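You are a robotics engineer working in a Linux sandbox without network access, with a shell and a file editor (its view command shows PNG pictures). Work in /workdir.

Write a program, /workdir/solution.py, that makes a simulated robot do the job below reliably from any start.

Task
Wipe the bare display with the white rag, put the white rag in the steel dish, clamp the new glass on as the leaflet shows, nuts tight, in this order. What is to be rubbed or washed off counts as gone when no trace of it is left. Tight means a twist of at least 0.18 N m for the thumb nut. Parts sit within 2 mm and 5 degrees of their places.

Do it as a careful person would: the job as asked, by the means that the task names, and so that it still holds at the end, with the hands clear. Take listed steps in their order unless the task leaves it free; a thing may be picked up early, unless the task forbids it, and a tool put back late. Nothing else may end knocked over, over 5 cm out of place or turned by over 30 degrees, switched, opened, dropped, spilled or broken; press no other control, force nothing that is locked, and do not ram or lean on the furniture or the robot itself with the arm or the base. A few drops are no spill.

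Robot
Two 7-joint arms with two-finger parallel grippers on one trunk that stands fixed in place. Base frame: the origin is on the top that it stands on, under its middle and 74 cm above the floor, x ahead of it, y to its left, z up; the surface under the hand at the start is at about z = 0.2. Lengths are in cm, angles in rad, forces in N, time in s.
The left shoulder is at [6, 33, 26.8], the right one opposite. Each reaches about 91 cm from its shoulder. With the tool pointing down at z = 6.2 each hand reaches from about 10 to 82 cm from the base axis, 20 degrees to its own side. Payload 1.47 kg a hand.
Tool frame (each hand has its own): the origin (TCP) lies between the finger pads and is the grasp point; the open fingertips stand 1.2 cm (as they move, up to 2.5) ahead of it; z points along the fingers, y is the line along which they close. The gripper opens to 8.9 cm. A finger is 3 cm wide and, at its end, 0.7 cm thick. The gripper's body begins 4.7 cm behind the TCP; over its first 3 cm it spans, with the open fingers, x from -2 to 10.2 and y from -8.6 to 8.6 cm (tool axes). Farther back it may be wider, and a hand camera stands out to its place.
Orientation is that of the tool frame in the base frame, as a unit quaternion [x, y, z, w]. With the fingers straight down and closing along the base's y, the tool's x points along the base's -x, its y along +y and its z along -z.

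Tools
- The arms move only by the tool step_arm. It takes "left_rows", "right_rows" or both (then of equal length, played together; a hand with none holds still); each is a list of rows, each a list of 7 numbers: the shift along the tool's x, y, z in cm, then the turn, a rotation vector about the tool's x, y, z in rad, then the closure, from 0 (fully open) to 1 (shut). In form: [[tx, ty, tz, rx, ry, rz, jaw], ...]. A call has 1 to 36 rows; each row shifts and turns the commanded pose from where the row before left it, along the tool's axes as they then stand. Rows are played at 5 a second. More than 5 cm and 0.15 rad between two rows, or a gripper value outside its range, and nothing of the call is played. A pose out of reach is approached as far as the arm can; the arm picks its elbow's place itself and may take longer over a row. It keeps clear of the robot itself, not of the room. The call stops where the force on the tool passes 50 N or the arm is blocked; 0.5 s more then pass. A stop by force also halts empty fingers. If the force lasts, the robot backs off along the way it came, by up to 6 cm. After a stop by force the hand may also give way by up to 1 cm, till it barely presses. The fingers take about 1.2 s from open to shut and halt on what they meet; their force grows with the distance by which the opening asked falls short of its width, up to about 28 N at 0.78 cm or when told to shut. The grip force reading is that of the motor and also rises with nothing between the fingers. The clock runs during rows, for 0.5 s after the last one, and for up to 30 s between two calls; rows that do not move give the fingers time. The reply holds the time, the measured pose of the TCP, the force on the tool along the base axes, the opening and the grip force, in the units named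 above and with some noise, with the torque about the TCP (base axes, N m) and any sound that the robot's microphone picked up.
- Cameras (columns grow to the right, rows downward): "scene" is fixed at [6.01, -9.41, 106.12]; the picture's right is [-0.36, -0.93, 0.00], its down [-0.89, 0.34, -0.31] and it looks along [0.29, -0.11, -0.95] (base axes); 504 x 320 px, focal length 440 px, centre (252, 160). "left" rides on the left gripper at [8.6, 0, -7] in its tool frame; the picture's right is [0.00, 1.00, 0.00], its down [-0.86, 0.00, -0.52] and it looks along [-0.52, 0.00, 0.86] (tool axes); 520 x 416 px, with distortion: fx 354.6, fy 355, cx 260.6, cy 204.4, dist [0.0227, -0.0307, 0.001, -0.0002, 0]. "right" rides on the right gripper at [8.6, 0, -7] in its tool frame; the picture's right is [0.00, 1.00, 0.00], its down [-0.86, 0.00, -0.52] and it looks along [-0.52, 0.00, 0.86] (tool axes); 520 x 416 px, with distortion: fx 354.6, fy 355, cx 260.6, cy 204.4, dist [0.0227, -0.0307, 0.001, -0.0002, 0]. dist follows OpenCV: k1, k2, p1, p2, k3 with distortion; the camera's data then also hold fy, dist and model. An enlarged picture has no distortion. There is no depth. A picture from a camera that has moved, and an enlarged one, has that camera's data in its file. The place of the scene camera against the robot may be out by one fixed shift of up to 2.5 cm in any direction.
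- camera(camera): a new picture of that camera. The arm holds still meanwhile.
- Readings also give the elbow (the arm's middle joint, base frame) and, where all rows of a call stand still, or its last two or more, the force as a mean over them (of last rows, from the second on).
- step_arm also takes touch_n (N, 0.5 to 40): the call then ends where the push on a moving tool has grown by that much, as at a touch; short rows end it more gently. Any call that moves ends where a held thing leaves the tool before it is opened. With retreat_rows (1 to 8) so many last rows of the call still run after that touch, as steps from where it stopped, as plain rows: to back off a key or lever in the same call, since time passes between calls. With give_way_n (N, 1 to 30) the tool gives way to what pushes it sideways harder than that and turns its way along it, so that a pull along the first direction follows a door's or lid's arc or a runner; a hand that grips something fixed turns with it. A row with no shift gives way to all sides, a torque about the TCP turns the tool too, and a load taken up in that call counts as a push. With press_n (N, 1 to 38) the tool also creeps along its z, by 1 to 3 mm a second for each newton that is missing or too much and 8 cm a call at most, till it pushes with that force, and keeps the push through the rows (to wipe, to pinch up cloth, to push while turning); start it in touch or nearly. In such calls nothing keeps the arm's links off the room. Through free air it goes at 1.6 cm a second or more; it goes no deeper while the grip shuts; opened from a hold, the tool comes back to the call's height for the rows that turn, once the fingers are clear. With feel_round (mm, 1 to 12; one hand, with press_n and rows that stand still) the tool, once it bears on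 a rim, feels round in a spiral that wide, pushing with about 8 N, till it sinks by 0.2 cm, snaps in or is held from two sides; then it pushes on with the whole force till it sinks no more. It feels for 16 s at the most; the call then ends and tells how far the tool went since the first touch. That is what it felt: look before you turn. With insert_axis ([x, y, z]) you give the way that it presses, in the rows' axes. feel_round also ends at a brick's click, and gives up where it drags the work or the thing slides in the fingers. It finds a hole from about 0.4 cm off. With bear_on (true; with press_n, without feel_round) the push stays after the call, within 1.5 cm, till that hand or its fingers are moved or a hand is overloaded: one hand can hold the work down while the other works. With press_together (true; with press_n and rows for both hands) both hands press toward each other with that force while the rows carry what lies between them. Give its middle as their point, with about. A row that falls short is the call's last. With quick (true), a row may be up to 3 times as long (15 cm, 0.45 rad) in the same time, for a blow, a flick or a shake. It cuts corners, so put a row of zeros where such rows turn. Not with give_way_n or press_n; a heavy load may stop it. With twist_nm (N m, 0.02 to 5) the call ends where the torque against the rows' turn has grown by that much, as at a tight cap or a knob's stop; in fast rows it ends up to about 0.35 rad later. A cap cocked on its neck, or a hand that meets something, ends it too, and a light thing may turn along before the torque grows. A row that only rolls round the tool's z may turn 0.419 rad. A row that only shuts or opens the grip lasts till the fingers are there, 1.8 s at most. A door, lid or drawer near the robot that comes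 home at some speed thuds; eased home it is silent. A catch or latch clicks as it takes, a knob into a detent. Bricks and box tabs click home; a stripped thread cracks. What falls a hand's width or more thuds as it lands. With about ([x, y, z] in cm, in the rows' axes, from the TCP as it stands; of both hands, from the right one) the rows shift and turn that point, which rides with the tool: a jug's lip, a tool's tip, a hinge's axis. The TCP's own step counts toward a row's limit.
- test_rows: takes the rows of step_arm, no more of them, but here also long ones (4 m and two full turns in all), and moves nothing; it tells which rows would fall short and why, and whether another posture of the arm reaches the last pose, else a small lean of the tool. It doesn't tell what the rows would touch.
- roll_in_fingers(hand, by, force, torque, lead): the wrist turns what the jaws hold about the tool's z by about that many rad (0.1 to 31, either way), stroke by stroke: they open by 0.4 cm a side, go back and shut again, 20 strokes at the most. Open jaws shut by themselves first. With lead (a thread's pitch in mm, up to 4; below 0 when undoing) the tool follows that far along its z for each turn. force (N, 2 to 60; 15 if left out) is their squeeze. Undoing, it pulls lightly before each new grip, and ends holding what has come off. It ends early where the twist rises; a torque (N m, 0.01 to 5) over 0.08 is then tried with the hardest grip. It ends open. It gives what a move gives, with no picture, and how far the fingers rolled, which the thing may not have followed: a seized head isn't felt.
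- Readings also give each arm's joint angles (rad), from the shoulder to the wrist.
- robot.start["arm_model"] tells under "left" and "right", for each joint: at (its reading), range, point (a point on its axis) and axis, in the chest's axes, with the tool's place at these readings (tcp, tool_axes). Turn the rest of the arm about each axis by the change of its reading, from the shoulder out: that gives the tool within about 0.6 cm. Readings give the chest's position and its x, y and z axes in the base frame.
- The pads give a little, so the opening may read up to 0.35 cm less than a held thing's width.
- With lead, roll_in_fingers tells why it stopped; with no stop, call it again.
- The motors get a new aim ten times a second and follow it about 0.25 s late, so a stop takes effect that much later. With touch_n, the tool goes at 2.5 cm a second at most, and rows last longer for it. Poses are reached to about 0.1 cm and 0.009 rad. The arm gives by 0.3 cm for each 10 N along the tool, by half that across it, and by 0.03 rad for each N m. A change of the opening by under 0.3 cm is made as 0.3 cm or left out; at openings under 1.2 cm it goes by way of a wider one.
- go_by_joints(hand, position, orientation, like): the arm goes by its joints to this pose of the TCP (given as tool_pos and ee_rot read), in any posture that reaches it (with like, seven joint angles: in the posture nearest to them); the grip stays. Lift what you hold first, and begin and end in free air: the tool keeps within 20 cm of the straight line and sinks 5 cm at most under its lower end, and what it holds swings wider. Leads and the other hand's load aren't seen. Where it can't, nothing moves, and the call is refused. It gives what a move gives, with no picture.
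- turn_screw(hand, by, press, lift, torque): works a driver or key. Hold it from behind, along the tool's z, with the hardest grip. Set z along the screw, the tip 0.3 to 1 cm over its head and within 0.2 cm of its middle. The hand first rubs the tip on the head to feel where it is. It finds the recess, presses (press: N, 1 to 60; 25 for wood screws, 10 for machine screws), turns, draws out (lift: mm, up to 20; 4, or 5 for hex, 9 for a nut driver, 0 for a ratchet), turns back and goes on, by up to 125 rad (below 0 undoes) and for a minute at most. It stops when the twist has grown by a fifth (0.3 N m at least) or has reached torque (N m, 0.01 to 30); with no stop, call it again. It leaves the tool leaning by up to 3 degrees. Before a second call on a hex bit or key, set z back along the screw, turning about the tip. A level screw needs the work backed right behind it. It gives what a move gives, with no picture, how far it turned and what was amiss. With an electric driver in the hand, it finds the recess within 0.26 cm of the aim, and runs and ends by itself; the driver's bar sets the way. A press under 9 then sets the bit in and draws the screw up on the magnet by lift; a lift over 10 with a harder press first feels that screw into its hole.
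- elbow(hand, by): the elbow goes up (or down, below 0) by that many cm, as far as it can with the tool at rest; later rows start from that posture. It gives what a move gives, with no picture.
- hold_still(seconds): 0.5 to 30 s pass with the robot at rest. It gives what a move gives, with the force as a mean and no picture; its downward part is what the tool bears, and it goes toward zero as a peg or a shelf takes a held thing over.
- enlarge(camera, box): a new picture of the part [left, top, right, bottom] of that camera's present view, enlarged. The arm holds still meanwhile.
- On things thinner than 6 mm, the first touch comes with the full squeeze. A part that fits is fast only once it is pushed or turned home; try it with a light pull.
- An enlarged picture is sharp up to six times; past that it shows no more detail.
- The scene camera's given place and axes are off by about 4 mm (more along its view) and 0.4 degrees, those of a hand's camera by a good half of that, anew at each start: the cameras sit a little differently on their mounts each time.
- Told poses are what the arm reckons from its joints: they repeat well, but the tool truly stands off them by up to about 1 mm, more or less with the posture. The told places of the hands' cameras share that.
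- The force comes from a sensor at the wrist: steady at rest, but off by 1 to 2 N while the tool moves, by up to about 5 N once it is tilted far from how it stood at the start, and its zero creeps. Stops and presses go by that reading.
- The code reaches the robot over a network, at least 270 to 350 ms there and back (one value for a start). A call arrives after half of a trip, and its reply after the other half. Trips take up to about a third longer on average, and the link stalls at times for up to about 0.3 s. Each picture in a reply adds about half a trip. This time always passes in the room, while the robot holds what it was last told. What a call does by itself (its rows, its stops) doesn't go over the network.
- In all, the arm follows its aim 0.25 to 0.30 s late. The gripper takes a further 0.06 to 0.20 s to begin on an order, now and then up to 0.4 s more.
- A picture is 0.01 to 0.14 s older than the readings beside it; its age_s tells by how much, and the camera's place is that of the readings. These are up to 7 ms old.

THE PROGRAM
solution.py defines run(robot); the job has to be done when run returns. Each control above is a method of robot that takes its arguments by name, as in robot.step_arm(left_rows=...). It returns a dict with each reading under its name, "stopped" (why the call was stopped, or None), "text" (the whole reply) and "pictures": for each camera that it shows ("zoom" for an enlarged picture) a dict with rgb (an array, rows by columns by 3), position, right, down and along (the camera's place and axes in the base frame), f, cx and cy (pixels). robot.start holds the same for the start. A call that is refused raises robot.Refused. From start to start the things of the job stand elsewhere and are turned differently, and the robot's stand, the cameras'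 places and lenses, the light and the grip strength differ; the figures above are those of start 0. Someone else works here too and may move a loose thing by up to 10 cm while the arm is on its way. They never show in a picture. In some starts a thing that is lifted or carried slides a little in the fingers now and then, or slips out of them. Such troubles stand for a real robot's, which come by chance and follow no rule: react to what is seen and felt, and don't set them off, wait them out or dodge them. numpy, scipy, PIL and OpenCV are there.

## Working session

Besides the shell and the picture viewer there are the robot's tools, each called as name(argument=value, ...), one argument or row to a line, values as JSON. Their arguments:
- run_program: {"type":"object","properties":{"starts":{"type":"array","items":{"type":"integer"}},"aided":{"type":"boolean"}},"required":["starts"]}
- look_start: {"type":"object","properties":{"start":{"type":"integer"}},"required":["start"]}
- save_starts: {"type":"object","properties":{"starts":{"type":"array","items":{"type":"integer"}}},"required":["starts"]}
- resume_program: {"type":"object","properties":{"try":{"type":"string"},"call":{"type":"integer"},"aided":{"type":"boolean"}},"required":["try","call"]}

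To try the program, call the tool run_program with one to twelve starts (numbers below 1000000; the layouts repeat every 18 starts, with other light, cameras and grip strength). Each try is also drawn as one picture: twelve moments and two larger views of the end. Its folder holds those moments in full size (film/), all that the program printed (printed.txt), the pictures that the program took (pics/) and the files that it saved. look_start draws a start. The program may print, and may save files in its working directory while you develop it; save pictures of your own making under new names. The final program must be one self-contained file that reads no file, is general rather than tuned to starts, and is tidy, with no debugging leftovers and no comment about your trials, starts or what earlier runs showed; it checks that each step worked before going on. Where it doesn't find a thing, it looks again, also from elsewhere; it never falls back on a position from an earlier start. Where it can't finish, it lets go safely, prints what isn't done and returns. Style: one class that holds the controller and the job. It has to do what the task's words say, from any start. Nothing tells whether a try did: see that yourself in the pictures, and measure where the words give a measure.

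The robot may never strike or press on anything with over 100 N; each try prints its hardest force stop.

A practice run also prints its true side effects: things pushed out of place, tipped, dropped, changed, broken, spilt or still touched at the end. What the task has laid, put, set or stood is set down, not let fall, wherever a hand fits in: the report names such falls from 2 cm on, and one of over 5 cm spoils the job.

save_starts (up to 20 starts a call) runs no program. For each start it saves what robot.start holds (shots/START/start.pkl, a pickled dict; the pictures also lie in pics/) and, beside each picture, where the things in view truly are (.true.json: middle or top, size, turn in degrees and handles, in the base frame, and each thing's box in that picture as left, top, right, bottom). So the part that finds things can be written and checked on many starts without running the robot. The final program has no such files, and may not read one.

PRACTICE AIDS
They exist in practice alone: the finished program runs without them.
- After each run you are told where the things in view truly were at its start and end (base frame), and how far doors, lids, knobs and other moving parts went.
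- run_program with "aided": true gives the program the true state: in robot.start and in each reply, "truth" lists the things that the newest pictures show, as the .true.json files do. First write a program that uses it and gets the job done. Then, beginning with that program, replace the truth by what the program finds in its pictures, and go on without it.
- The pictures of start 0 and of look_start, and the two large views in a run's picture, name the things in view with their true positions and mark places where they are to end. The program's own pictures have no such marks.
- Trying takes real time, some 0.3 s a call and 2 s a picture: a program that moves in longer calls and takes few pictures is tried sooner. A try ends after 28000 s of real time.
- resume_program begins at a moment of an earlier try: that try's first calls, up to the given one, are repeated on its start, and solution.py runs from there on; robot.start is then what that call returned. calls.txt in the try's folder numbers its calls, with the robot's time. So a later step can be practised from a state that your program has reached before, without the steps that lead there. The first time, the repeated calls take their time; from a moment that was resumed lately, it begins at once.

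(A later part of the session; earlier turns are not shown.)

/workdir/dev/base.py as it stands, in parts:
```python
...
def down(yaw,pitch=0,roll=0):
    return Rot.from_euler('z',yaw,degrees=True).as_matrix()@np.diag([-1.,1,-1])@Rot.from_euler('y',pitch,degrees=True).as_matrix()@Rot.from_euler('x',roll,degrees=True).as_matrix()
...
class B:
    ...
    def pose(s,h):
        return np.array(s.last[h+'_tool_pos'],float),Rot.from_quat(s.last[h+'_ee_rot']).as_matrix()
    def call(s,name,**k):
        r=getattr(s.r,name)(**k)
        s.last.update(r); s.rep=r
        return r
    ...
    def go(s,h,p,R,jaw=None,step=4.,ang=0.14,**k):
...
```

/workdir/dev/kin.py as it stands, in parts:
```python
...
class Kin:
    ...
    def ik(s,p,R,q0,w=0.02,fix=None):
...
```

```bash
cd /workdir; cat solution.py; cat dev/t2.py; cat dev/mont.py; cat shots/0/pics/*scene*.true.json | head -c 5000
```

```text
import sys; sys.path.insert(0,'/workdir/dev')
from base import *
from kin import Kin
def run(robot):
    b=B(robot)
    K=Kin(robot.start['arm_model']['right'])
    b.go('left',[30,22,22],down(-100,0))
    flip(b,K)
    jump(b,K,[28,-32,14],down(90))
    b.go('right',[28,-32,8],down(90))
    p0=np.array([28,-32,8.]); R0=down(90); cum=np.zeros(6)
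    def st(d,n=1,**k):
        nonlocal cum
        cum=cum+np.array(d)*n
        r=b.call('step_arm',right_rows=[list(d)+[0]]*n,**k); p,R=b.pose('right')
        print(cum[:3],np.degrees(cum[5]).round(2),'err',R0.T@(p-p0)-cum[:3],np.degrees(Rot.from_matrix(R0.T@R).as_rotvec()-cum[3:]),r['time'])
    for i in range(2): st([0,0,0,0,0,0])
    for i in range(6): st([0.03,0,0,0,0,0])
    for i in range(6): st([-0.03,0,0,0,0,0])
    for i in range(3): st([0,0.05,0,0,0,0])
    for i in range(3): st([0,-0.05,0,0,0,0])
    for i in range(3): st([0,0,0.3,0,0,0])
    st([0,0,-0.9,0,0,0])
    st([0,0,0.1,0,0,0],9)
    st([0,0,0,0,0,0],5)
    for i in range(3): st([0,0,0,0,0,0.003])
    for i in range(3): st([0,0,0,0,0,-0.003])
    for w in (8,7,6,5,4,3,2,1,0): grip(b,'right',J(w)); print(w)
import sys; sys.path.insert(0,'dev')
from vis import *
np.set_printoptions(precision=3,suppress=True,linewidth=200)
pics=[pickle.load(open(f'runs/005_start0/v_jig{k}.pkl','rb')) for k in range(2,14)]
U=np.linspace(-0.9,0.9,19)
def bed(x):
    c=np.array([x[0],x[1],x[5]]); a=np.array([np.cos(x[2]),np.sin(x[2]),0]); b=np.array([-a[1],a[0],0])
    P=[];T=[];N=[]
    for n,t,hn,ht in ((a,b,x[3],x[4]),(b,-a,x[4],x[3]),(-a,-b,x[3],x[4]),(-b,a,x[4],x[3])):
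        P.append(c+n*hn/2+U[:,None]*t*ht/2); T.append(np.tile(t,(len(U),1))); N.append(np.tile(n,(len(U),1)))
    return np.vstack(P),np.vstack(T),np.vstack(N)
p=pics[1]; f=p['rgb'].astype(float); m=((f[...,0]-f[...,1])>40).astype(np.uint8); n,l,st,_=cv2.connectedComponentsWithStats(m); i=1+st[1:,4].argmax()
W=Cam(p).plane(np.argwhere(l==i)[:,::-1],1.5); r=cv2.minAreaRect(W[:,:2].astype(np.float32)); print(r)
x0=np.r_[r[0],np.pi/2,max(r[1]),min(r[1]),1.5,np.zeros(6)]
X={}
for usetool in (True,False):
  x=x0.copy()
  for reach in (14,8,4,3,3):
    obs=[]
    for p in pics:
        cam=Cam(p,x[6:],usetool); f=p['rgb'].astype(float); F=f[...,0]-f[...,1]
        P,T,N=bed(x); e,n,g,ok=edges(cam,F,P,T,reach); ok&=g>20
        if reach<5: ok&=((cam.p-P)*N).sum(1)<0.5
        obs.append((e,n,ok))
    def res(x,split=False):
        P,_,_=bed(x); o=[((Cam(p,x[6:],usetool).proj(P)-e)*n).sum(1)[ok] for p,(e,n,ok) in zip(pics,obs)]
        return o if split else np.r_[np.concatenate(o),x[8]*30]
    x=least_squares(res,x,loss='soft_l1',f_scale=0.5).x
  X[usetool]=x; print(usetool,x[:9],np.degrees(x[9:]),np.degrees(x[2]),[(len(r),round(float(np.sqrt(np.mean(r**2))),2)) for r in res(x,True)])
np.save('dev/cal0.npy',x)
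    
def single(p,fix,usetool,x):
    x=x.copy()
    for reach in (10,5,3):
        cam=Cam(p,fix,usetool); f=p['rgb'].astype(float); F=f[...,0]-f[...,1]
        P,T,N=bed(x); e,n,g,ok=edges(cam,F,P,T,reach); ok&=g>20; ok&=((cam.p-P)*N).sum(1)<0.5
        if ok.sum()<20: return None
        x[:2]=least_squares(lambda y:np.r_[((cam.proj(bed(np.r_[y,x[2:]])[0])-e)*n).sum(1)[ok],(y-x[:2])*0.01],x[:2],loss='soft_l1',f_scale=.5).x
    return x[:2]
for run,n in (('003',9),('005',14)):
  for k in range(n):
    p=pickle.load(open(f'runs/{run}_start0/v_jig{k}.pkl','rb'))
    t,R=p['tool']
    print(run,k,single(p,X[True][6:],True,X[True]),single(p,X[False][6:],False,X[False]),p['position']-t-R@MOUNT_T)
import sys, cv2, numpy as np
def mont(files, cols, out, scale=1.0, label=True):
    ims=[cv2.imread(f) for f in files]
    ims=[cv2.resize(i,None,fx=scale,fy=scale,interpolation=cv2.INTER_CUBIC if scale>1 else cv2.INTER_AREA) for i in ims]
    h=max(i.shape[0] for i in ims); w=max(i.shape[1] for i in ims)
    rows=(len(ims)+cols-1)//cols
    M=np.zeros((rows*h,cols*w,3),np.uint8)
    for k,i in enumerate(ims):
        r,c=divmod(k,cols); M[r*h:r*h+i.shape[0],c*w:c*w+i.shape[1]]=i
        if label: cv2.putText(M,'/'.join(files[k].replace('pics/','').split('/')[-2:])[-30:],(c*w+2,r*h+12),0,0.4,(0,255,255),1)
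    cv2.imwrite(out,M)
if __name__=='__main__':
    mont(sys.argv[4:],int(sys.argv[1]),sys.argv[3],float(sys.argv[2]))
{"time_s": 0.0, "things": [{"name": "white rag", "centre": [38.9, -31.4, 1.5], "corners": [[40.5, -33.9, 2.7], [41.4, -29.4, 1.6], [36.9, -28.8, 2.0], [37.0, -33.9, 1.8]], "top_z": 2.7, "own_corners": [[40.5, -28.7, 2.2], [41.4, -29.4, 1.6], [41.2, -29.4, 1.0], [39.9, -29.1, 0.5]], "lies_open": 0.31, "box": [280, 136, 304, 157]}, {"name": "bare display", "centre": [25.2, -6.4, 1.5], "size": [12.4, 5.7, 0.3], "yaw": -3.0, "tilt": 0, "foot_top_z": [1.3, 1.6], "box": [198, 205, 234, 261]}, {"name": "dish", "top": [41.5, -19.8, 0.6], "size": [11.9, 9.4], "yaw": -90.0}, {"name": "end guide", "centre": [29.3, -68.9, 0.7], "size": [3.2, 6.8, 1.2], "yaw": 98.0, "tilt": 4, "foot_top_z": [0.0, 1.5]}, {"name": "cover glass", "centre": [25.8, 4.6, 1.4], "size": [12.4, 5.7, 0.2], "yaw": -3.0, "tilt": 0, "foot_top_z": [1.3, 1.5], "box": [153, 219, 188, 276]}, {"name": "silicone pad", "centre": [39.5, -45.8, 0.6], "size": [12.2, 5.5, 0.7], "yaw": 40.0, "tilt": 0, "foot_top_z": [0.2, 0.9], "box": [317, 108, 368, 146]}, {"name": "pressure plate", "centre": [19.2, -51.3, 0.6], "size": [22.0, 5.0, 0.8], "yaw": 13.0, "tilt": 1, "foot_top_z": [0.0, 1.2], "box": [361, 150, 432, 234]}, {"name": "nylon washer", "centre": [39.6, -36.8, 0.5], "size": [2.0, 2.0, 0.5], "yaw": -12.0, "tilt": 0, "foot_top_z": [0.2, 0.7], "box": [306, 134, 314, 142]}, {"name": "nylon washer", "centre": [34.6, -54.9, 0.5], "size": [2.0, 2.0, 0.5], "yaw": 113.0, "tilt": 0, "foot_top_z": [0.2, 0.7], "box": [378, 128, 387, 136]}, {"name": "thumb nut", "centre": [47.2, -4.2, 0.9], "size": [2.8, 2.8, 1.4], "yaw": 62.0, "tilt": 0, "foot_top_z": [0.2, 1.6], "box": [173, 148, 184, 159]}, {"name": "thumb nut",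 "centre": [42.7, 9.1, 0.9], "size": [2.8, 2.8, 1.4], "yaw": -75.0, "tilt": 0, "foot_top_z": [0.2, 1.6], "box": [126, 182, 138, 194]}, {"name": "steel dish", "centre": [41.5, -19.8, 1.3], "size": [12.5, 10.0, 2.2], "yaw": -90.0, "tilt": 0, "foot_top_z": [0.2, 2.4], "box": [216, 127, 274, 178]}, {"name": "glass rest", "centre": [25.6, -0.4, 0.8], "size": [20.0, 7.8, 1.1], "yaw": -93.0, "tilt": 0, "foot_top_z": [0.2, 1.3], "box": [146, 212, 237, 270]}, {"name": "leaflet", "centre": [61.4, -36.8, 13.5], "size": [42.0, 19.3, 26.5], "yaw": -101.0, "tilt": 0, "foot_top_z": [0.2, 26.7], "box": [185, 0, 371, 111]}, {"name": "stock carton", "centre": [65.1, 26.4, 7.5], "size": [19.0, 10.0, 3.0], "yaw": 3.0, "tilt": 0, "foot_top_z": [6.0, 9.0], "box": [12, 105, 64, 163]}, {"name": "stock carton", "centre": [65.3, 26.7, 4.5], "size": [19.0, 10.0, 3.0], "yaw": 0.0, "tilt": 0, "foot_top_z": [3.0, 6.0], "box": [31, 111, 66, 166]}]}
```

```bash
cd /workdir; ls shots/0 shots/0/pics; python3 dev/mont.py 3 1 dev/m.png $(for i in 0 1 2 3 4 5 6 7 8 9 10 11; do ls shots/$i/pics/*scene.png; done); python3 dev/mont.py 3 1 dev/m2.png $(for i in 12 13 14 15 16 17; do ls shots/$i/pics/*scene.png; done) shots/0/pics/*left.png shots/0/pics/*right.png; ls runs/007_start0 runs/007_start0/pics | head -80
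```

```text
shots/0:
pics
start.pkl

shots/0/pics:
000_left.json
000_left.png
000_left.true.json
000_right.json
000_right.png
000_right.true.json
000_scene.json
000_scene.png
000_scene.true.json
runs/007_start0:
calls.txt
film
film.png
pics
printed.txt
solution.py
v_c0.pkl
v_c0z.pkl
v_c1.pkl
v_d0.pkl
v_d0z.pkl
v_g0.pkl
v_g0z.pkl
v_g1.pkl
v_g1z.pkl
v_n0.pkl
v_n0z.pkl
v_n1.pkl
v_n1z.pkl
v_p0.pkl
v_p0z.pkl
v_r0.pkl
v_r0z.pkl
v_r1.pkl
v_r1z.pkl
v_s0.pkl
v_s0z.pkl
v_s1.pkl
v_s1z.pkl
v_w0.pkl
v_w0z.pkl
v_w1.pkl
v_w1z.pkl

runs/007_start0/pics:
000_left.json
000_left.png
000_right.json
000_right.png
000_scene.json
000_scene.png
011_right.json
011_right.png
012_zoom.json
012_zoom.png
017_right.json
017_right.png
018_zoom.json
018_zoom.png
023_right.json
023_right.png
024_zoom.json
024_zoom.png
029_right.json
029_right.png
030_zoom.json
030_zoom.png
035_right.json
035_right.png
036_zoom.json
036_zoom.png
041_right.json
041_right.png
042_zoom.json
042_zoom.png
047_right.json
047_right.png
048_zoom.json
048_zoom.png
053_right.json
053_right.png
054_zoom.json
054_zoom.png
059_right.json
059_right.png
060_zoom.json
060_zoom.png
065_right.json
065_right.png
```

View /workdir/dev/m.png

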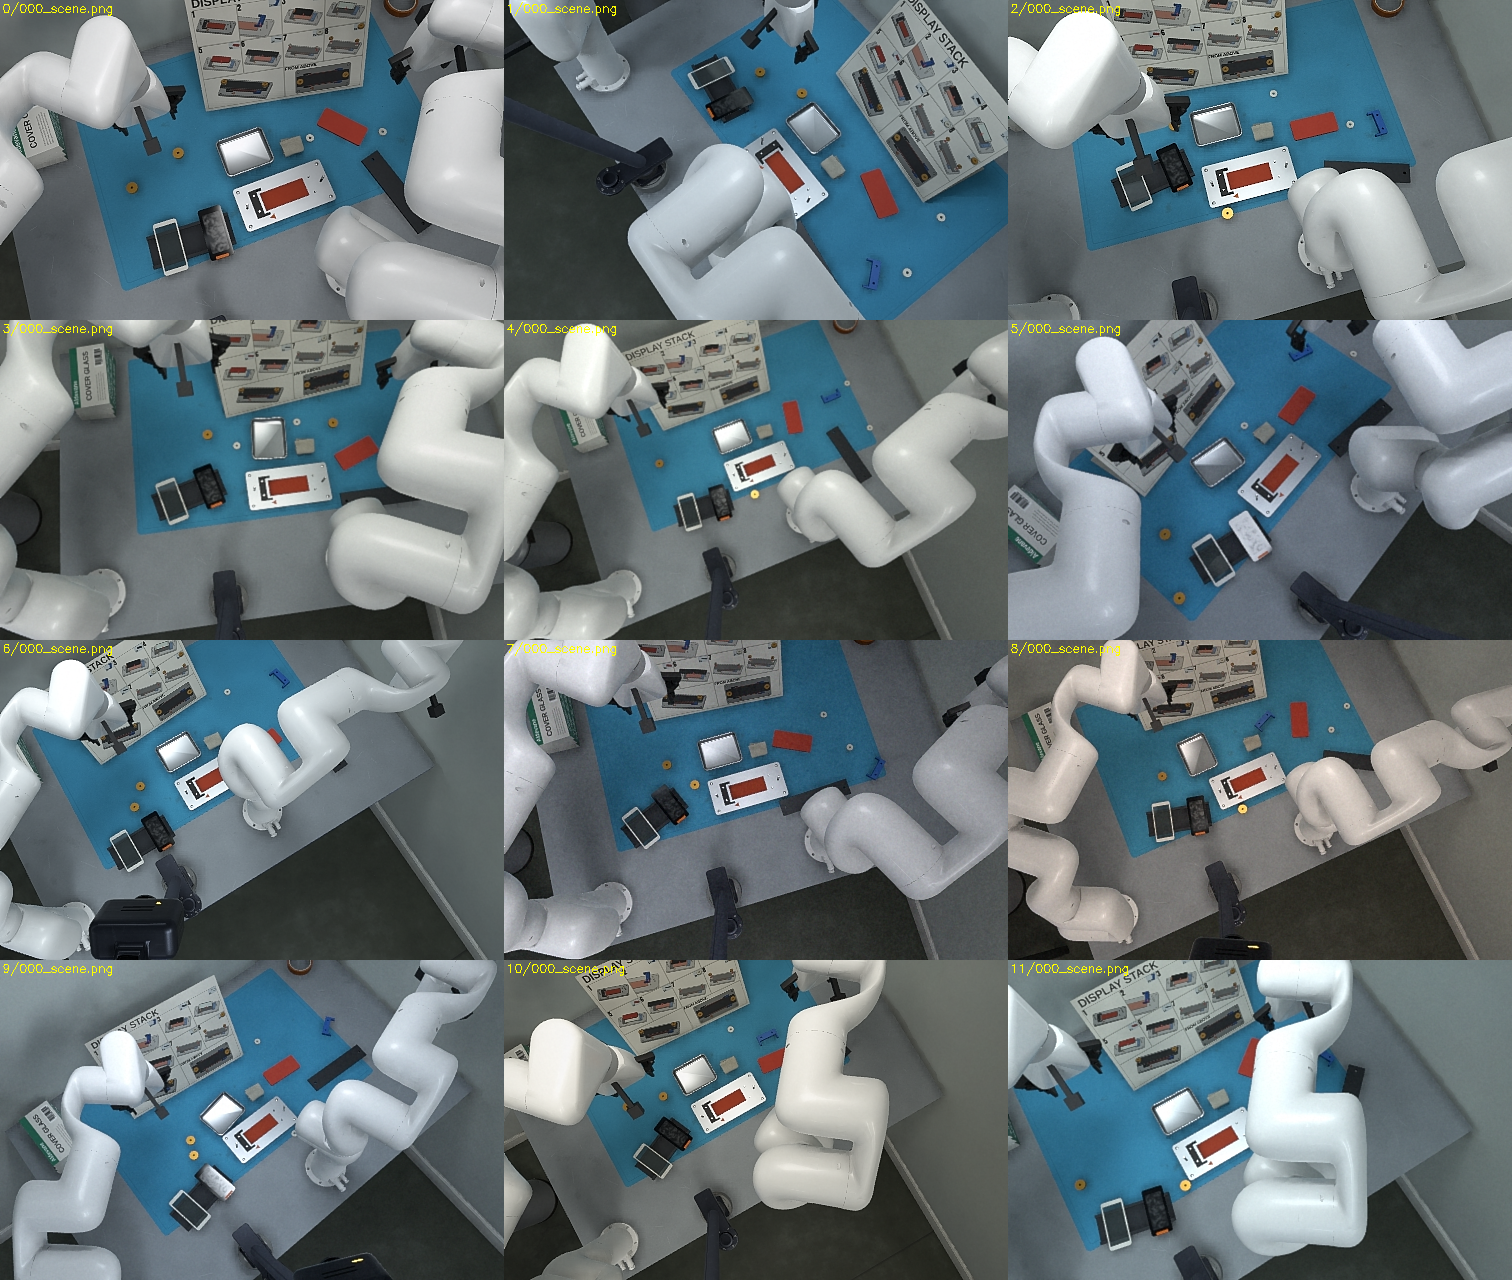

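View /workdir/dev/m2.png

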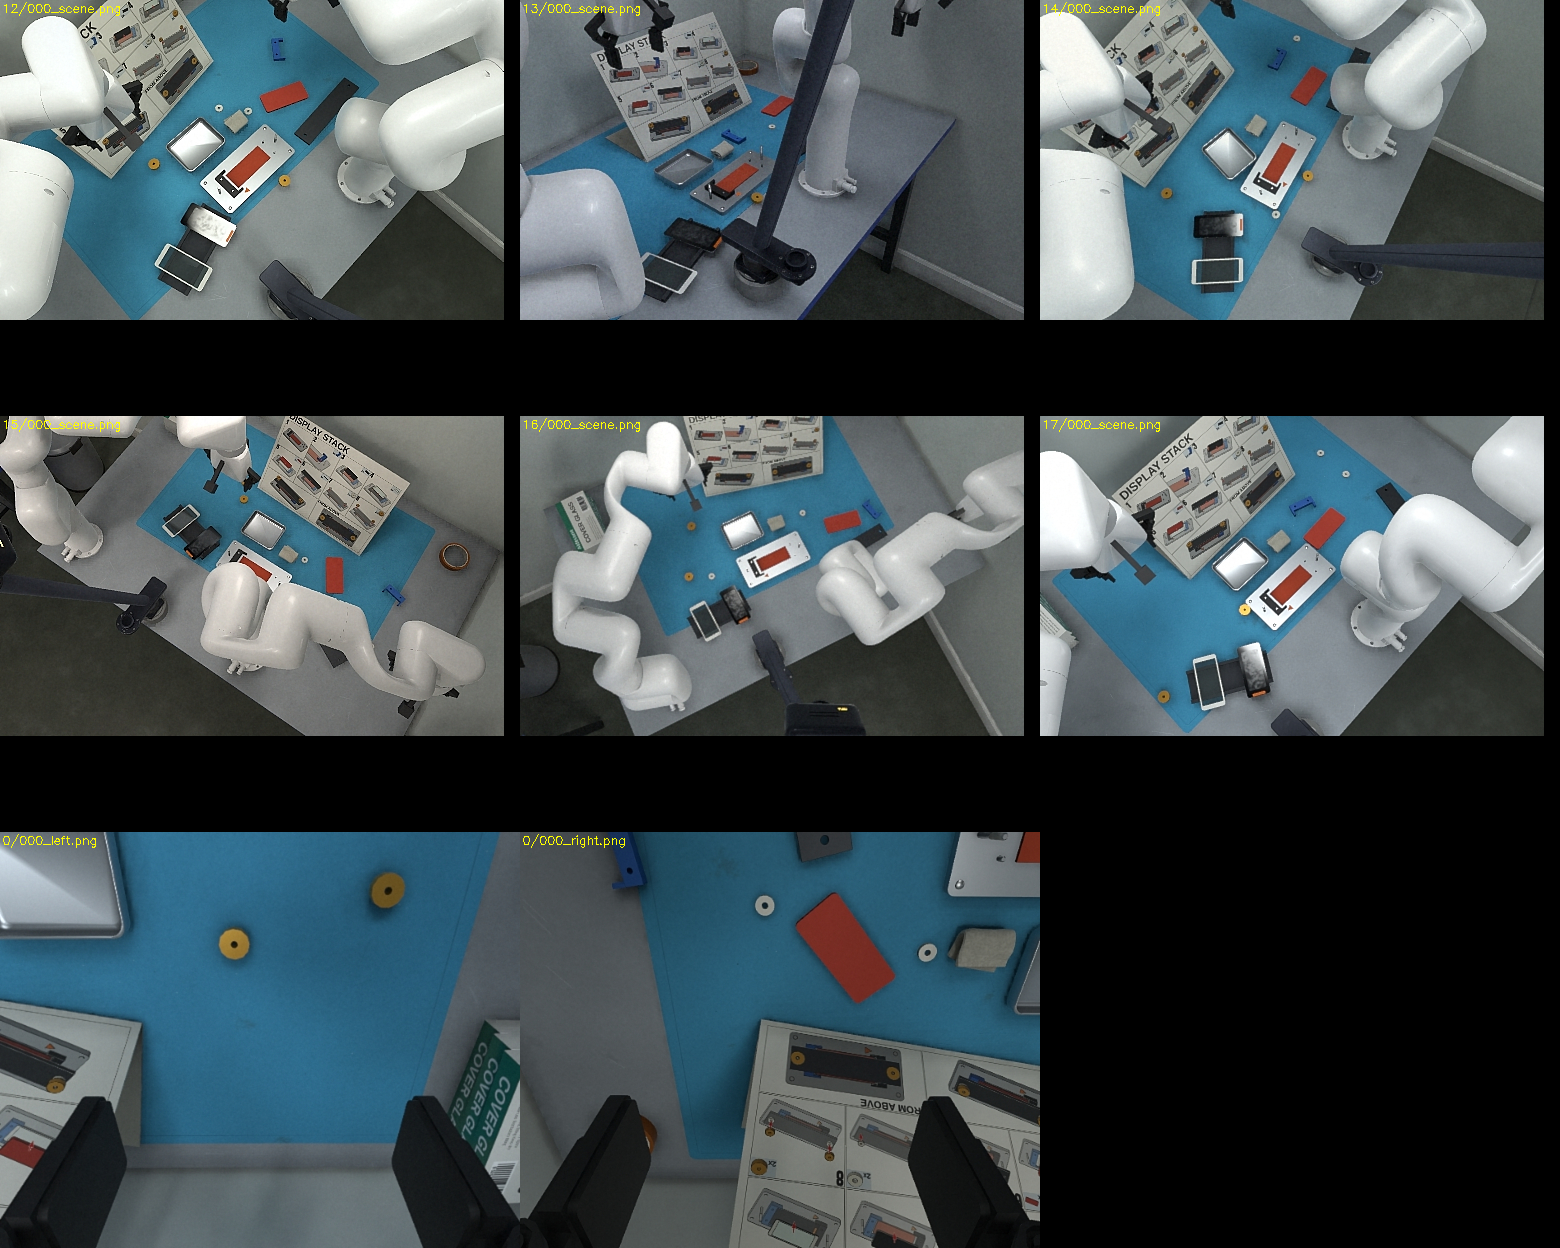

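```bash
cd /workdir; python3 dev/mont.py 4 0.9 dev/m.png $(ls runs/007_start0/pics/*_right.png | tail -n +2 | head -14) $(ls runs/005_start0/pics/*right.png | sed -n '4p;8p')
```

```text
(no output)
```

View /workdir/dev/m.png

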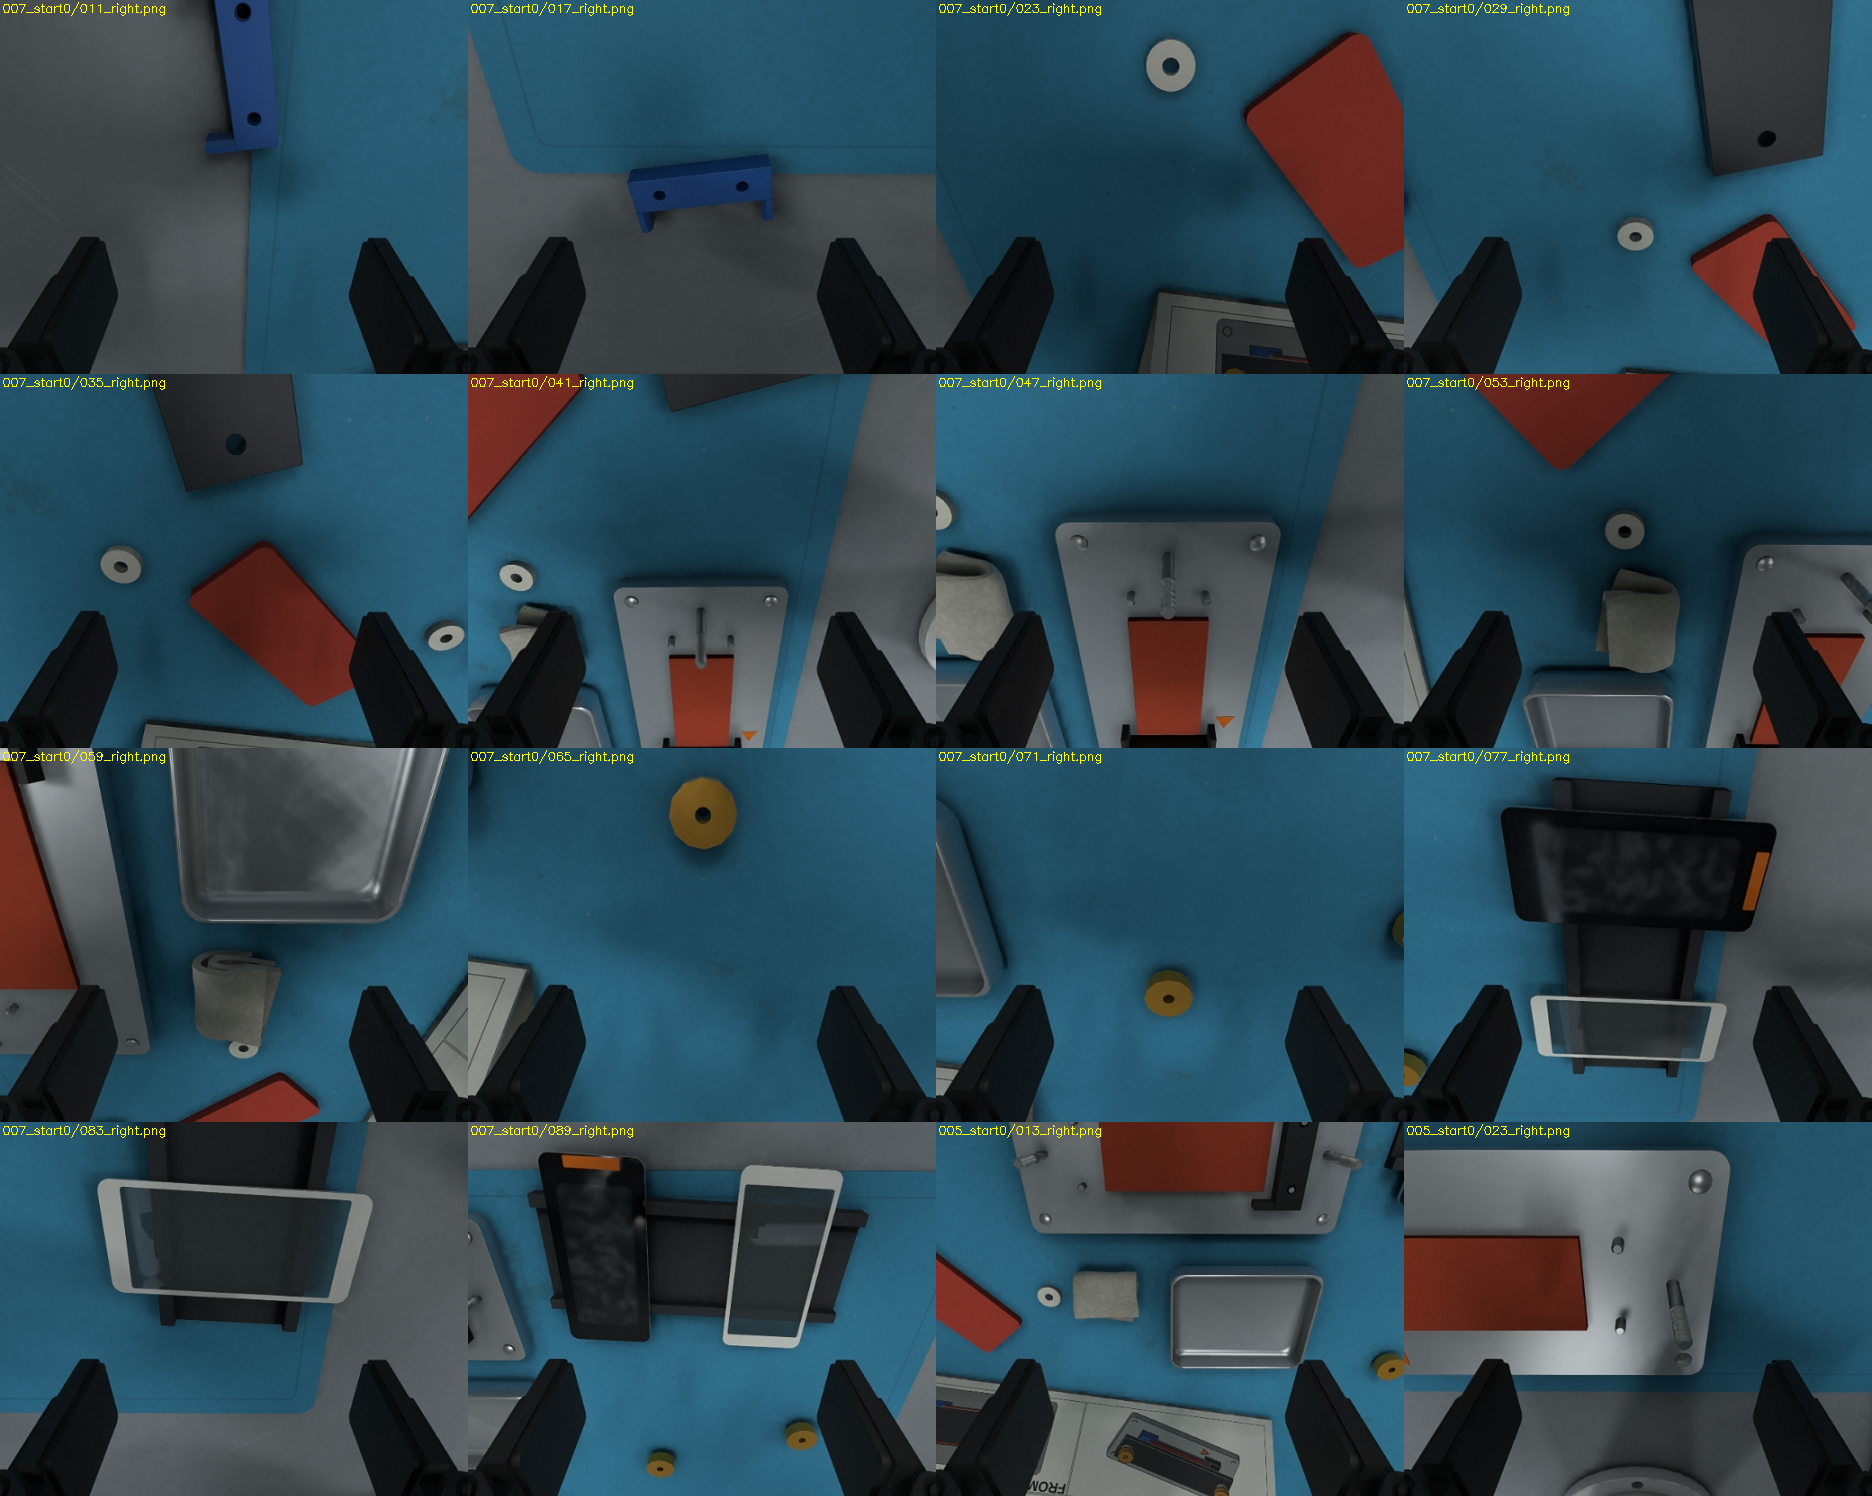

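```bash
cd /workdir; python3 - <<'E'
import json,glob,pickle,numpy as np
for s in range(18):
    T={}
    for f in glob.glob(f'shots/{s}/pics/*.true.json'):
        for t in json.load(open(f))['things']:
            c=t.get('centre') or t.get('top')
            T[(t['name'],tuple(c))]=t
    o=[]
    for (n,c),t in sorted(T.items()):
        if n in('stock carton','dish','glass rest') or 'tape' in n: continue
        o.append(f"{n.split()[-1]}({c[0]:.0f},{c[1]:.0f}" + (f",{t['yaw']:.0f}" if n.split()[-1] in('display','guide','pad','plate','leaflet','dish') else '')+(f",t{t['tilt']}" if t.get('tilt',0)>1 else '')+')')
    st=pickle.load(open(f'shots/{s}/start.pkl','rb'))
    print(s,' '.join(o),'| R',np.round(st['right_tool_pos']),'L',np.round(st['left_tool_pos']))
print(st['arm_model']['right']); print(st.keys())
E
```

```text
0 display(25,-6,-3) glass(26,5) guide(29,-69,98,t4) leaflet(61,-37,-101) washer(35,-55) washer(40,-37) plate(19,-51,13) pad(40,-46,40) dish(42,-20,-90) nut(43,9) nut(47,-4) rag(39,-31) | R [ 36. -53.  32.] L [46. -2. 27.]
1 display(28,4,-7) glass(29,15) guide(30,-52,-50) leaflet(64,-27,-98) washer(37,-57) washer(52,-52) plate(20,-43,-97,t3) pad(44,-38,-108) dish(42,-15,-90) nut(40,7) nut(46,-5) rag(39,-26) | R [  9. -73.  27.] L [39. -4. 30.]
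2 display(35,-2,10) glass(33,9) guide(34,-56,-88) washer(35,-50) washer(49,-32) plate(22,-50,-107) pad(37,-40,-91) dish(44,-15,91) nut(20,-12) nut(46,-4) rag(39,-26) | R [  8. -73.  32.] L [32. -4. 37.]
3 display(31,2,15) glass(28,13) leaflet(63,-25,-83) washer(42,-7) washer(47,-26) plate(22,-45,-90) pad(35,-41,-68) dish(42,-16,175) nut(45,-36) nut(46,1) rag(39,-26) | R [ 43. -46.  28.] L [46.  0. 37.]
4 display(21,-8,-4) glass(22,3) guide(43,-60,-178) leaflet(63,-18,-90) washer(26,-68) washer(45,-67) plate(20,-56,10) pad(40,-43,169) dish(42,-20,-90) nut(19,-20) nut(42,8) rag(39,-31) | R [ 19. -71.  36.] L [46. -1. 33.]
5 display(23,-2,-16) glass(26,9) guide(48,-55,160) leaflet(63,-12,-83) washer(36,-65) washer(45,-25) plate(20,-46,-97,t3) pad(38,-40,-85) dish(43,-12,78) nut(26,21) nut(40,12) rag(39,-26) | R [ 36. -38.  35.] L [46. -0. 29.]
6 display(17,-2,1) glass(17,9) guide(42,-62,-79) leaflet(58,-16,-85) washer(33,-44) plate(15,-62,-177) pad(25,-45,-82) dish(36,-20,-90) nut(28,1) nut(33,-4) rag(34,-31) | R [  7. -73.  36.] L [38. -7. 32.]
7 display(30,9,23) glass(25,19) guide(23,-55,-136) leaflet(65,-14,-94) washer(32,-50) washer(44,-45) plate(20,-34,-88,t4) pad(39,-33,-115) dish(42,-10,-90) nut(34,0) nut(42,7) rag(39,-21) | R [ 25. -68.  30.] L [46.  2. 35.]
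8 display(24,-1,-14) glass(27,10) guide(44,-33,25) leaflet(64,-18,-98) washer(38,-61) plate(20,-55,-121) pad(40,-44,-22) dish(42,-8,-179) nut(20,-15) nut(40,4) rag(39,-26) | R [  8. -73.  26.] L [50. -2. 29.]
9 display(24,-3,10) glass(22,8) guide(42,-67,36) leaflet(64,-18,-96) plate(29,-59,88) pad(40,-44,-94) dish(40,-19,-80) nut(34,-3) nut(39,-6) rag(39,-31) | R [ 19. -71.  36.] L [46. -1. 29.]
10 display(28,1,24) glass(23,11) guide(41,-42,-4) leaflet(65,-23,-93) washer(32,-58) washer(50,-33) plate(23,-53,103) pad(33,-41,-96) dish(42,-15,-90) nut(40,-2) nut(43,10) rag(39,-26) | R [ 38. -51.  32.] L [39. -3. 32.]
11 display(20,3,-13) glass(23,13) guide(35,-60,-66) leaflet(64,-27,-88) washer(48,-56) plate(20,-58,133) pad(45,-42,129) dish(42,-15,-90) nut(22,-7) nut(37,17) rag(39,-26) | R [ 37. -46.  31.] L [46. -1. 34.]
12 display(24,2,17) glass(21,12) guide(47,-46,50) leaflet(63,-8,-80) washer(39,-26) washer(45,-21) plate(25,-41,-86) pad(36,-36,-113) dish(42,-10,-90) nut(19,-19,t8) nut(45,1) rag(39,-21) | R [ 40. -42.  27.] L [46.  3. 24.]
13 display(18,0,12) glass(16,11) guide(37,-34,88) washer(26,-54) washer(31,-45) plate(17,-48,-100) pad(37,-56,94) dish(36,-15,-90) nut(15,-17,t14) nut(35,22) rag(34,-26) | R [  7. -73.  28.] L [32. -4. 37.]
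14 display(28,7,31) glass(23,16) guide(40,-44,-175) leaflet(60,-14,-93) washer(17,-3) washer(38,-53) plate(18,-48,-87) pad(27,-40,-94) dish(36,-11,-18) nut(15,-16,t16) nut(45,6) rag(34,-21) | R [ 43. -36.  32.] L [46. -0. 29.]
15 display(27,-1,-13) glass(29,10) guide(46,-62,-14) leaflet(62,-26,-94) washer(28,-64,t8) washer(41,-32) plate(23,-49,-118) pad(41,-42,31) dish(42,-15,-90) nut(48,-3) nut(53,0) rag(39,-26) | R [ 19. -71.  29.] L [39. -6. 31.]
16 display(20,3,3,t2) glass(19,14,t2) guide(29,-54,104) leaflet(63,-26,-104) washer(38,-31) plate(20,-43,-85) pad(30,-42,-101) dish(42,-10,-90) nut(35,13) nut(51,5) rag(39,-21) | R [ 10. -62.  34.] L [51.  0. 29.]
17 display(20,-3,-31) glass(25,6) guide(42,-44,-18) leaflet(59,-28,-87) washer(40,-60) washer(50,-60) plate(19,-61,166) pad(33,-43,-86) dish(42,-20,-90) nut(30,16) nut(32,-12) rag(39,-31) | R [  7. -73.  28.] L [46. -1. 33.]
{'at': [-1.48667, -0.25866, -0.05812, 2.16176, -0.01571, 1.2418, 1.60483], 'range': [[-3.05433, 3.05433], [-2.02458, 2.05949], [-3.05433, 3.05433], [-0.05236, 3.15905], [-3.05433, 3.05433], [-1.65806, 3.10669], [-3.05433, 3.05433]], 'point': [[6.0, -33.0, 0.0], [6.0, -33.0, 0.0], [5.37, -25.53, 28.33], [5.49, -30.6, 29.67], [6.52, -65.49, 25.81], [6.52, -65.49, 25.81], [6.77, -73.05, 16.08]], 'axis': [[0.0, 0.0, 1.0], [0.9965, 0.0839, 0.0], [-0.0215, 0.2549, 0.9667], [0.9995, 0.0278, 0.0149], [0.0311, -0.9447, -0.3266], [0.9995, 0.0329, 0.0001], [-0.0001, 0.0038, -1.0]], 'slides': [False, False, False, False, False, False, False], 'tcp': [6.77, -73.0, 1.1], 'tool_axes': [[-1.0, 0.0011, 0.0001], [0.0011, 1.0, 0.0038], [-0.0001, 0.0038, -1.0]]}
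dict_keys(['stopped', 'text', 'time', 'left_tool_pos', 'left_ee_rot', 'left_wrist_force', 'left_wrist_torque', 'left_width', 'left_grasp_force', 'left_joint angles', 'left_elbow', 'right_tool_pos', 'right_ee_rot', 'right_wrist_force', 'right_wrist_torque', 'right_width', 'right_grasp_force', 'right_joint angles', 'right_elbow', 'chest position', 'chest axes', 'pictures', 'arm_model'])
```

```bash
cd /workdir; cat > solution.py <<'E'
import sys; sys.path.insert(0,'/workdir/dev')
from base import *
from kin import Kin
def run(robot):
    b=B(robot)
    KL=Kin(robot.start['arm_model']['left']); K=Kin(robot.start['arm_model']['right'])
    print(robot.start['text'])
    def tryit(h,K,p,R,q):
        if q is None: print('  noik'); return False
        q[6]=(q[6]+np.pi)%(2*np.pi)-np.pi
        t0=b.last['time']; q0=np.array(b.last[h+'_joint angles'])
        try:
            r=b.call('go_by_joints',hand=h,position=[float(x) for x in p],orientation=Rot.from_matrix(R).as_quat().tolist(),like=q.tolist())
        except robot.Refused as e:
            print('  REFUSED',q,str(e)[:200]); return False
        qq=np.array(r[h+'_joint angles'])
        print('  ',q,'dq',np.abs(qq-q).max().round(2),'err',(b.pose(h)[0]-p),'dt %.1f for %.2f'%(r['time']-t0,np.abs(qq-q0).max()),r['stopped']); return True
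    b.go('left',[36,20,22],down(-100,0))
    be=np.radians(10)
    for j5 in (0,0.6,-0.6,1.0,-1.0):
      for dy in (180,-90):
        for r in (28,25,23,21,19,17):
            p=np.array([6+r*np.cos(be),33+r*np.sin(be),4]); R=down(10+dy)
            q=np.array([be,0.,0,0.8,0,0.8,0])
            for f in np.linspace(0,1,5):
                if q is not None: q=KL.ik(np.array([6+(32+(r-32)*f)*np.cos(be),33+(32+(r-32)*f)*np.sin(be),4]),R,q,fix=(4,j5*min(1,2*f)))
            print('left j5',j5,'dy',dy,'r',r,end='')
            if not tryit('left',KL,p,R,q): break
E
```

```text
(no output)
```

run_program(
  starts=[0],
  aided=true,
)

```text
start 0: the program ran to its end; ended at 52 s after 36 calls; force stops 4, the hardest at 56 N; side effects: none; picture: runs/011_start0/film.png
truly, at the start (base frame, cm): white rag middle [38.9, -31.4, 1.5], its own corners [[40.5, -28.7, 2.2], [41.4, -29.4, 1.6], [41.2, -29.4, 1.0], [39.9, -29.1, 0.5]], 31% lying open; bare display middle [25.2, -6.4, 1.5], turned -3.0 degrees; dish top [41.5, -19.8, 0.6], turned -90.0 degrees; end guide middle [29.3, -68.9, 0.7], turned 98.0 degrees; cover glass middle [25.8, 4.6, 1.4], turned -3.0 degrees; silicone pad middle [39.5, -45.8, 0.6], turned 40.0 degrees; pressure plate middle [19.2, -51.3, 0.6], turned 13.0 degrees; nylon washer middle [39.6, -36.8, 0.5], turned -12.0 degrees; nylon washer middle [34.6, -54.9, 0.5], turned 113.0 degrees; thumb nut middle [47.2, -4.2, 0.9], turned 62.0 degrees; thumb nut middle [42.7, 9.1, 0.9], turned -75.0 degrees; steel dish middle [41.5, -19.8, 1.3], turned -90.0 degrees; glass rest middle [25.6, -0.4, 0.8], turned -93.0 degrees; leaflet middle [61.4, -36.8, 13.5], turned -101.0 degrees; stock carton middle [65.1, 26.4, 7.5],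 turned 3.0 degrees; stock carton middle [65.3, 26.7, 4.5], turned 0.0 degrees
truly, at the end (base frame, cm): white rag middle [38.9, -31.4, 1.5], its own corners [[40.5, -28.7, 2.2], [41.4, -29.4, 1.6], [41.2, -29.4, 1.0], [39.9, -29.1, 0.5]], 31% lying open; bare display middle [25.2, -6.4, 1.5], turned -3.0 degrees; dish top [41.5, -19.8, 0.6], turned -90.0 degrees; end guide middle [29.3, -68.9, 0.7], turned 98.0 degrees; cover glass middle [25.8, 4.6, 1.4], turned -3.0 degrees; silicone pad middle [39.5, -45.8, 0.6], turned 40.0 degrees; pressure plate middle [19.2, -51.3, 0.6], turned 13.0 degrees; nylon washer middle [39.6, -36.8, 0.5], turned -12.0 degrees; nylon washer middle [34.6, -54.9, 0.5], turned 113.0 degrees; thumb nut middle [47.2, -4.2, 0.9], turned 62.0 degrees; thumb nut middle [42.7, 9.1, 0.9], turned -75.0 degrees; glass rest middle [25.6, -0.4, 0.8], turned -93.0 degrees; leaflet middle [61.4, -36.8, 13.5], turned -101.0 degrees; stock carton middle [65.3, 26.7, 4.5], turned 0.0 degrees; stock carton middle [65.1, 26.4, 7.5], turned 3.0 degrees; stock carton middle [65.5, 27.0, 1.5], turned -2.0 degrees
001  0.006  0.02 ] dt 1.1 for 0.10 None
left j5 -0.6 dy 180 r 21   [ 0.208 -0.571 -0.612  3.128 -0.6    0.582  0.368] dq 0.02 err [0.009 0.033 0.06 ] dt 1.3 for 0.10 None
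left j5 -0.6 dy 180 r 19  REFUSED [ 0.119 -0.693 -0.561  3.198 -0.6    0.646  0.343] it found no way there; nothing moved
left j5 -0.6 dy -90 r 28   [ 0.687 -0.333 -1.007  2.89  -0.6    0.512  1.988] dq 0.07 err [-0.025  0.018  0.03 ] dt 3.2 for 1.58 None
left j5 -0.6 dy -90 r 25   [ 0.442 -0.407 -0.792  2.992 -0.6    0.522  1.972] dq 0.02 err [0.02  0.029 0.03 ] dt 1.2 for 0.18 None
left j5 -0.6 dy -90 r 23   [ 0.313 -0.478 -0.688  3.06  -0.6    0.544  1.958] dq 0.03 err [-0.001  0.026  0.   ] dt 1.2 for 0.12 None
left j5 -0.6 dy -90 r 21   [ 0.208 -0.571 -0.612  3.128 -0.6    0.582  1.939] dq 0.03 err [ 0.009 -0.037 -0.04 ] dt 1.2 for 0.11 None
left j5 -0.6 dy -90 r 19  REFUSED [ 0.118 -0.694 -0.561  3.198 -0.6    0.646  1.914] it found no way there; nothing moved
left j5 1.0 dy 180 r 28  REFUSED [-1.322 -0.611  1.354  2.842  1.     0.729 -0.7  ] it found no way there; nothing moved
left j5 1.0 dy -90 r 28  REFUSED [-1.322 -0.611  1.354  2.842  1.     0.729  0.871] it found no way there; nothing moved
left j5 -1.0 dy 180 r 28   [ 0.973 -0.611 -1.354  2.842 -1.     0.728  0.699] dq 0.06 err [ 0.005 -0.012  0.02 ] dt 3.6 for 1.29 None
left j5 -1.0 dy 180 r 25   [ 0.782 -0.644 -1.216  2.944 -1.     0.733  0.678] dq 0.05 err [-0.04  -0.021  0.03 ] dt 1.3 for 0.20 None
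left j5 -1.0 dy 180 r 23   [ 0.654 -0.689 -1.128  3.013 -1.     0.751  0.658] dq 0.05 err [0.049 0.036 0.05 ] dt 1.2 for 0.13 None
left j5 -1.0 dy 180 r 21   [ 0.528 -0.756 -1.052  3.083 -1.     0.787  0.63 ] dq 0.03 err [ 0.009 -0.007 -0.01 ] dt 1.2 for 0.10 None
left j5 -1.0 dy 180 r 19  REFUSED [ 0.403 -0.855 -0.99   3.155 -1.     0.848  0.592] it found no way there; nothing moved
left j5 -1.0 dy -90 r 28   [ 0.973 -0.611 -1.354  2.842 -1.     0.728  2.27 ] dq 0.07 err [ 0.015  0.008 -0.02 ] dt 3.2 for 1.60 None
left j5 -1.0 dy -90 r 25   [ 0.782 -0.644 -1.215  2.944 -1.     0.733  2.249] dq 0.06 err [-0.01  -0.031  0.02 ] dt 1.3 for 0.21 None
left j5 -1.0 dy -90 r 23   [ 0.654 -0.689 -1.128  3.013 -1.     0.751  2.229] dq 0.06 err [0.029 0.036 0.04 ] dt 1.2 for 0.13 None
left j5 -1.0 dy -90 r 21   [ 0.527 -0.756 -1.051  3.083 -1.     0.787  2.201] dq 0.06 err [-0.001 -0.007  0.01 ] dt 1.2 for 0.13 None
left j5 -1.0 dy -90 r 19  REFUSED [ 0.403 -0.855 -0.99   3.155 -1.     0.848  2.163] it found no way there; nothing moved
```

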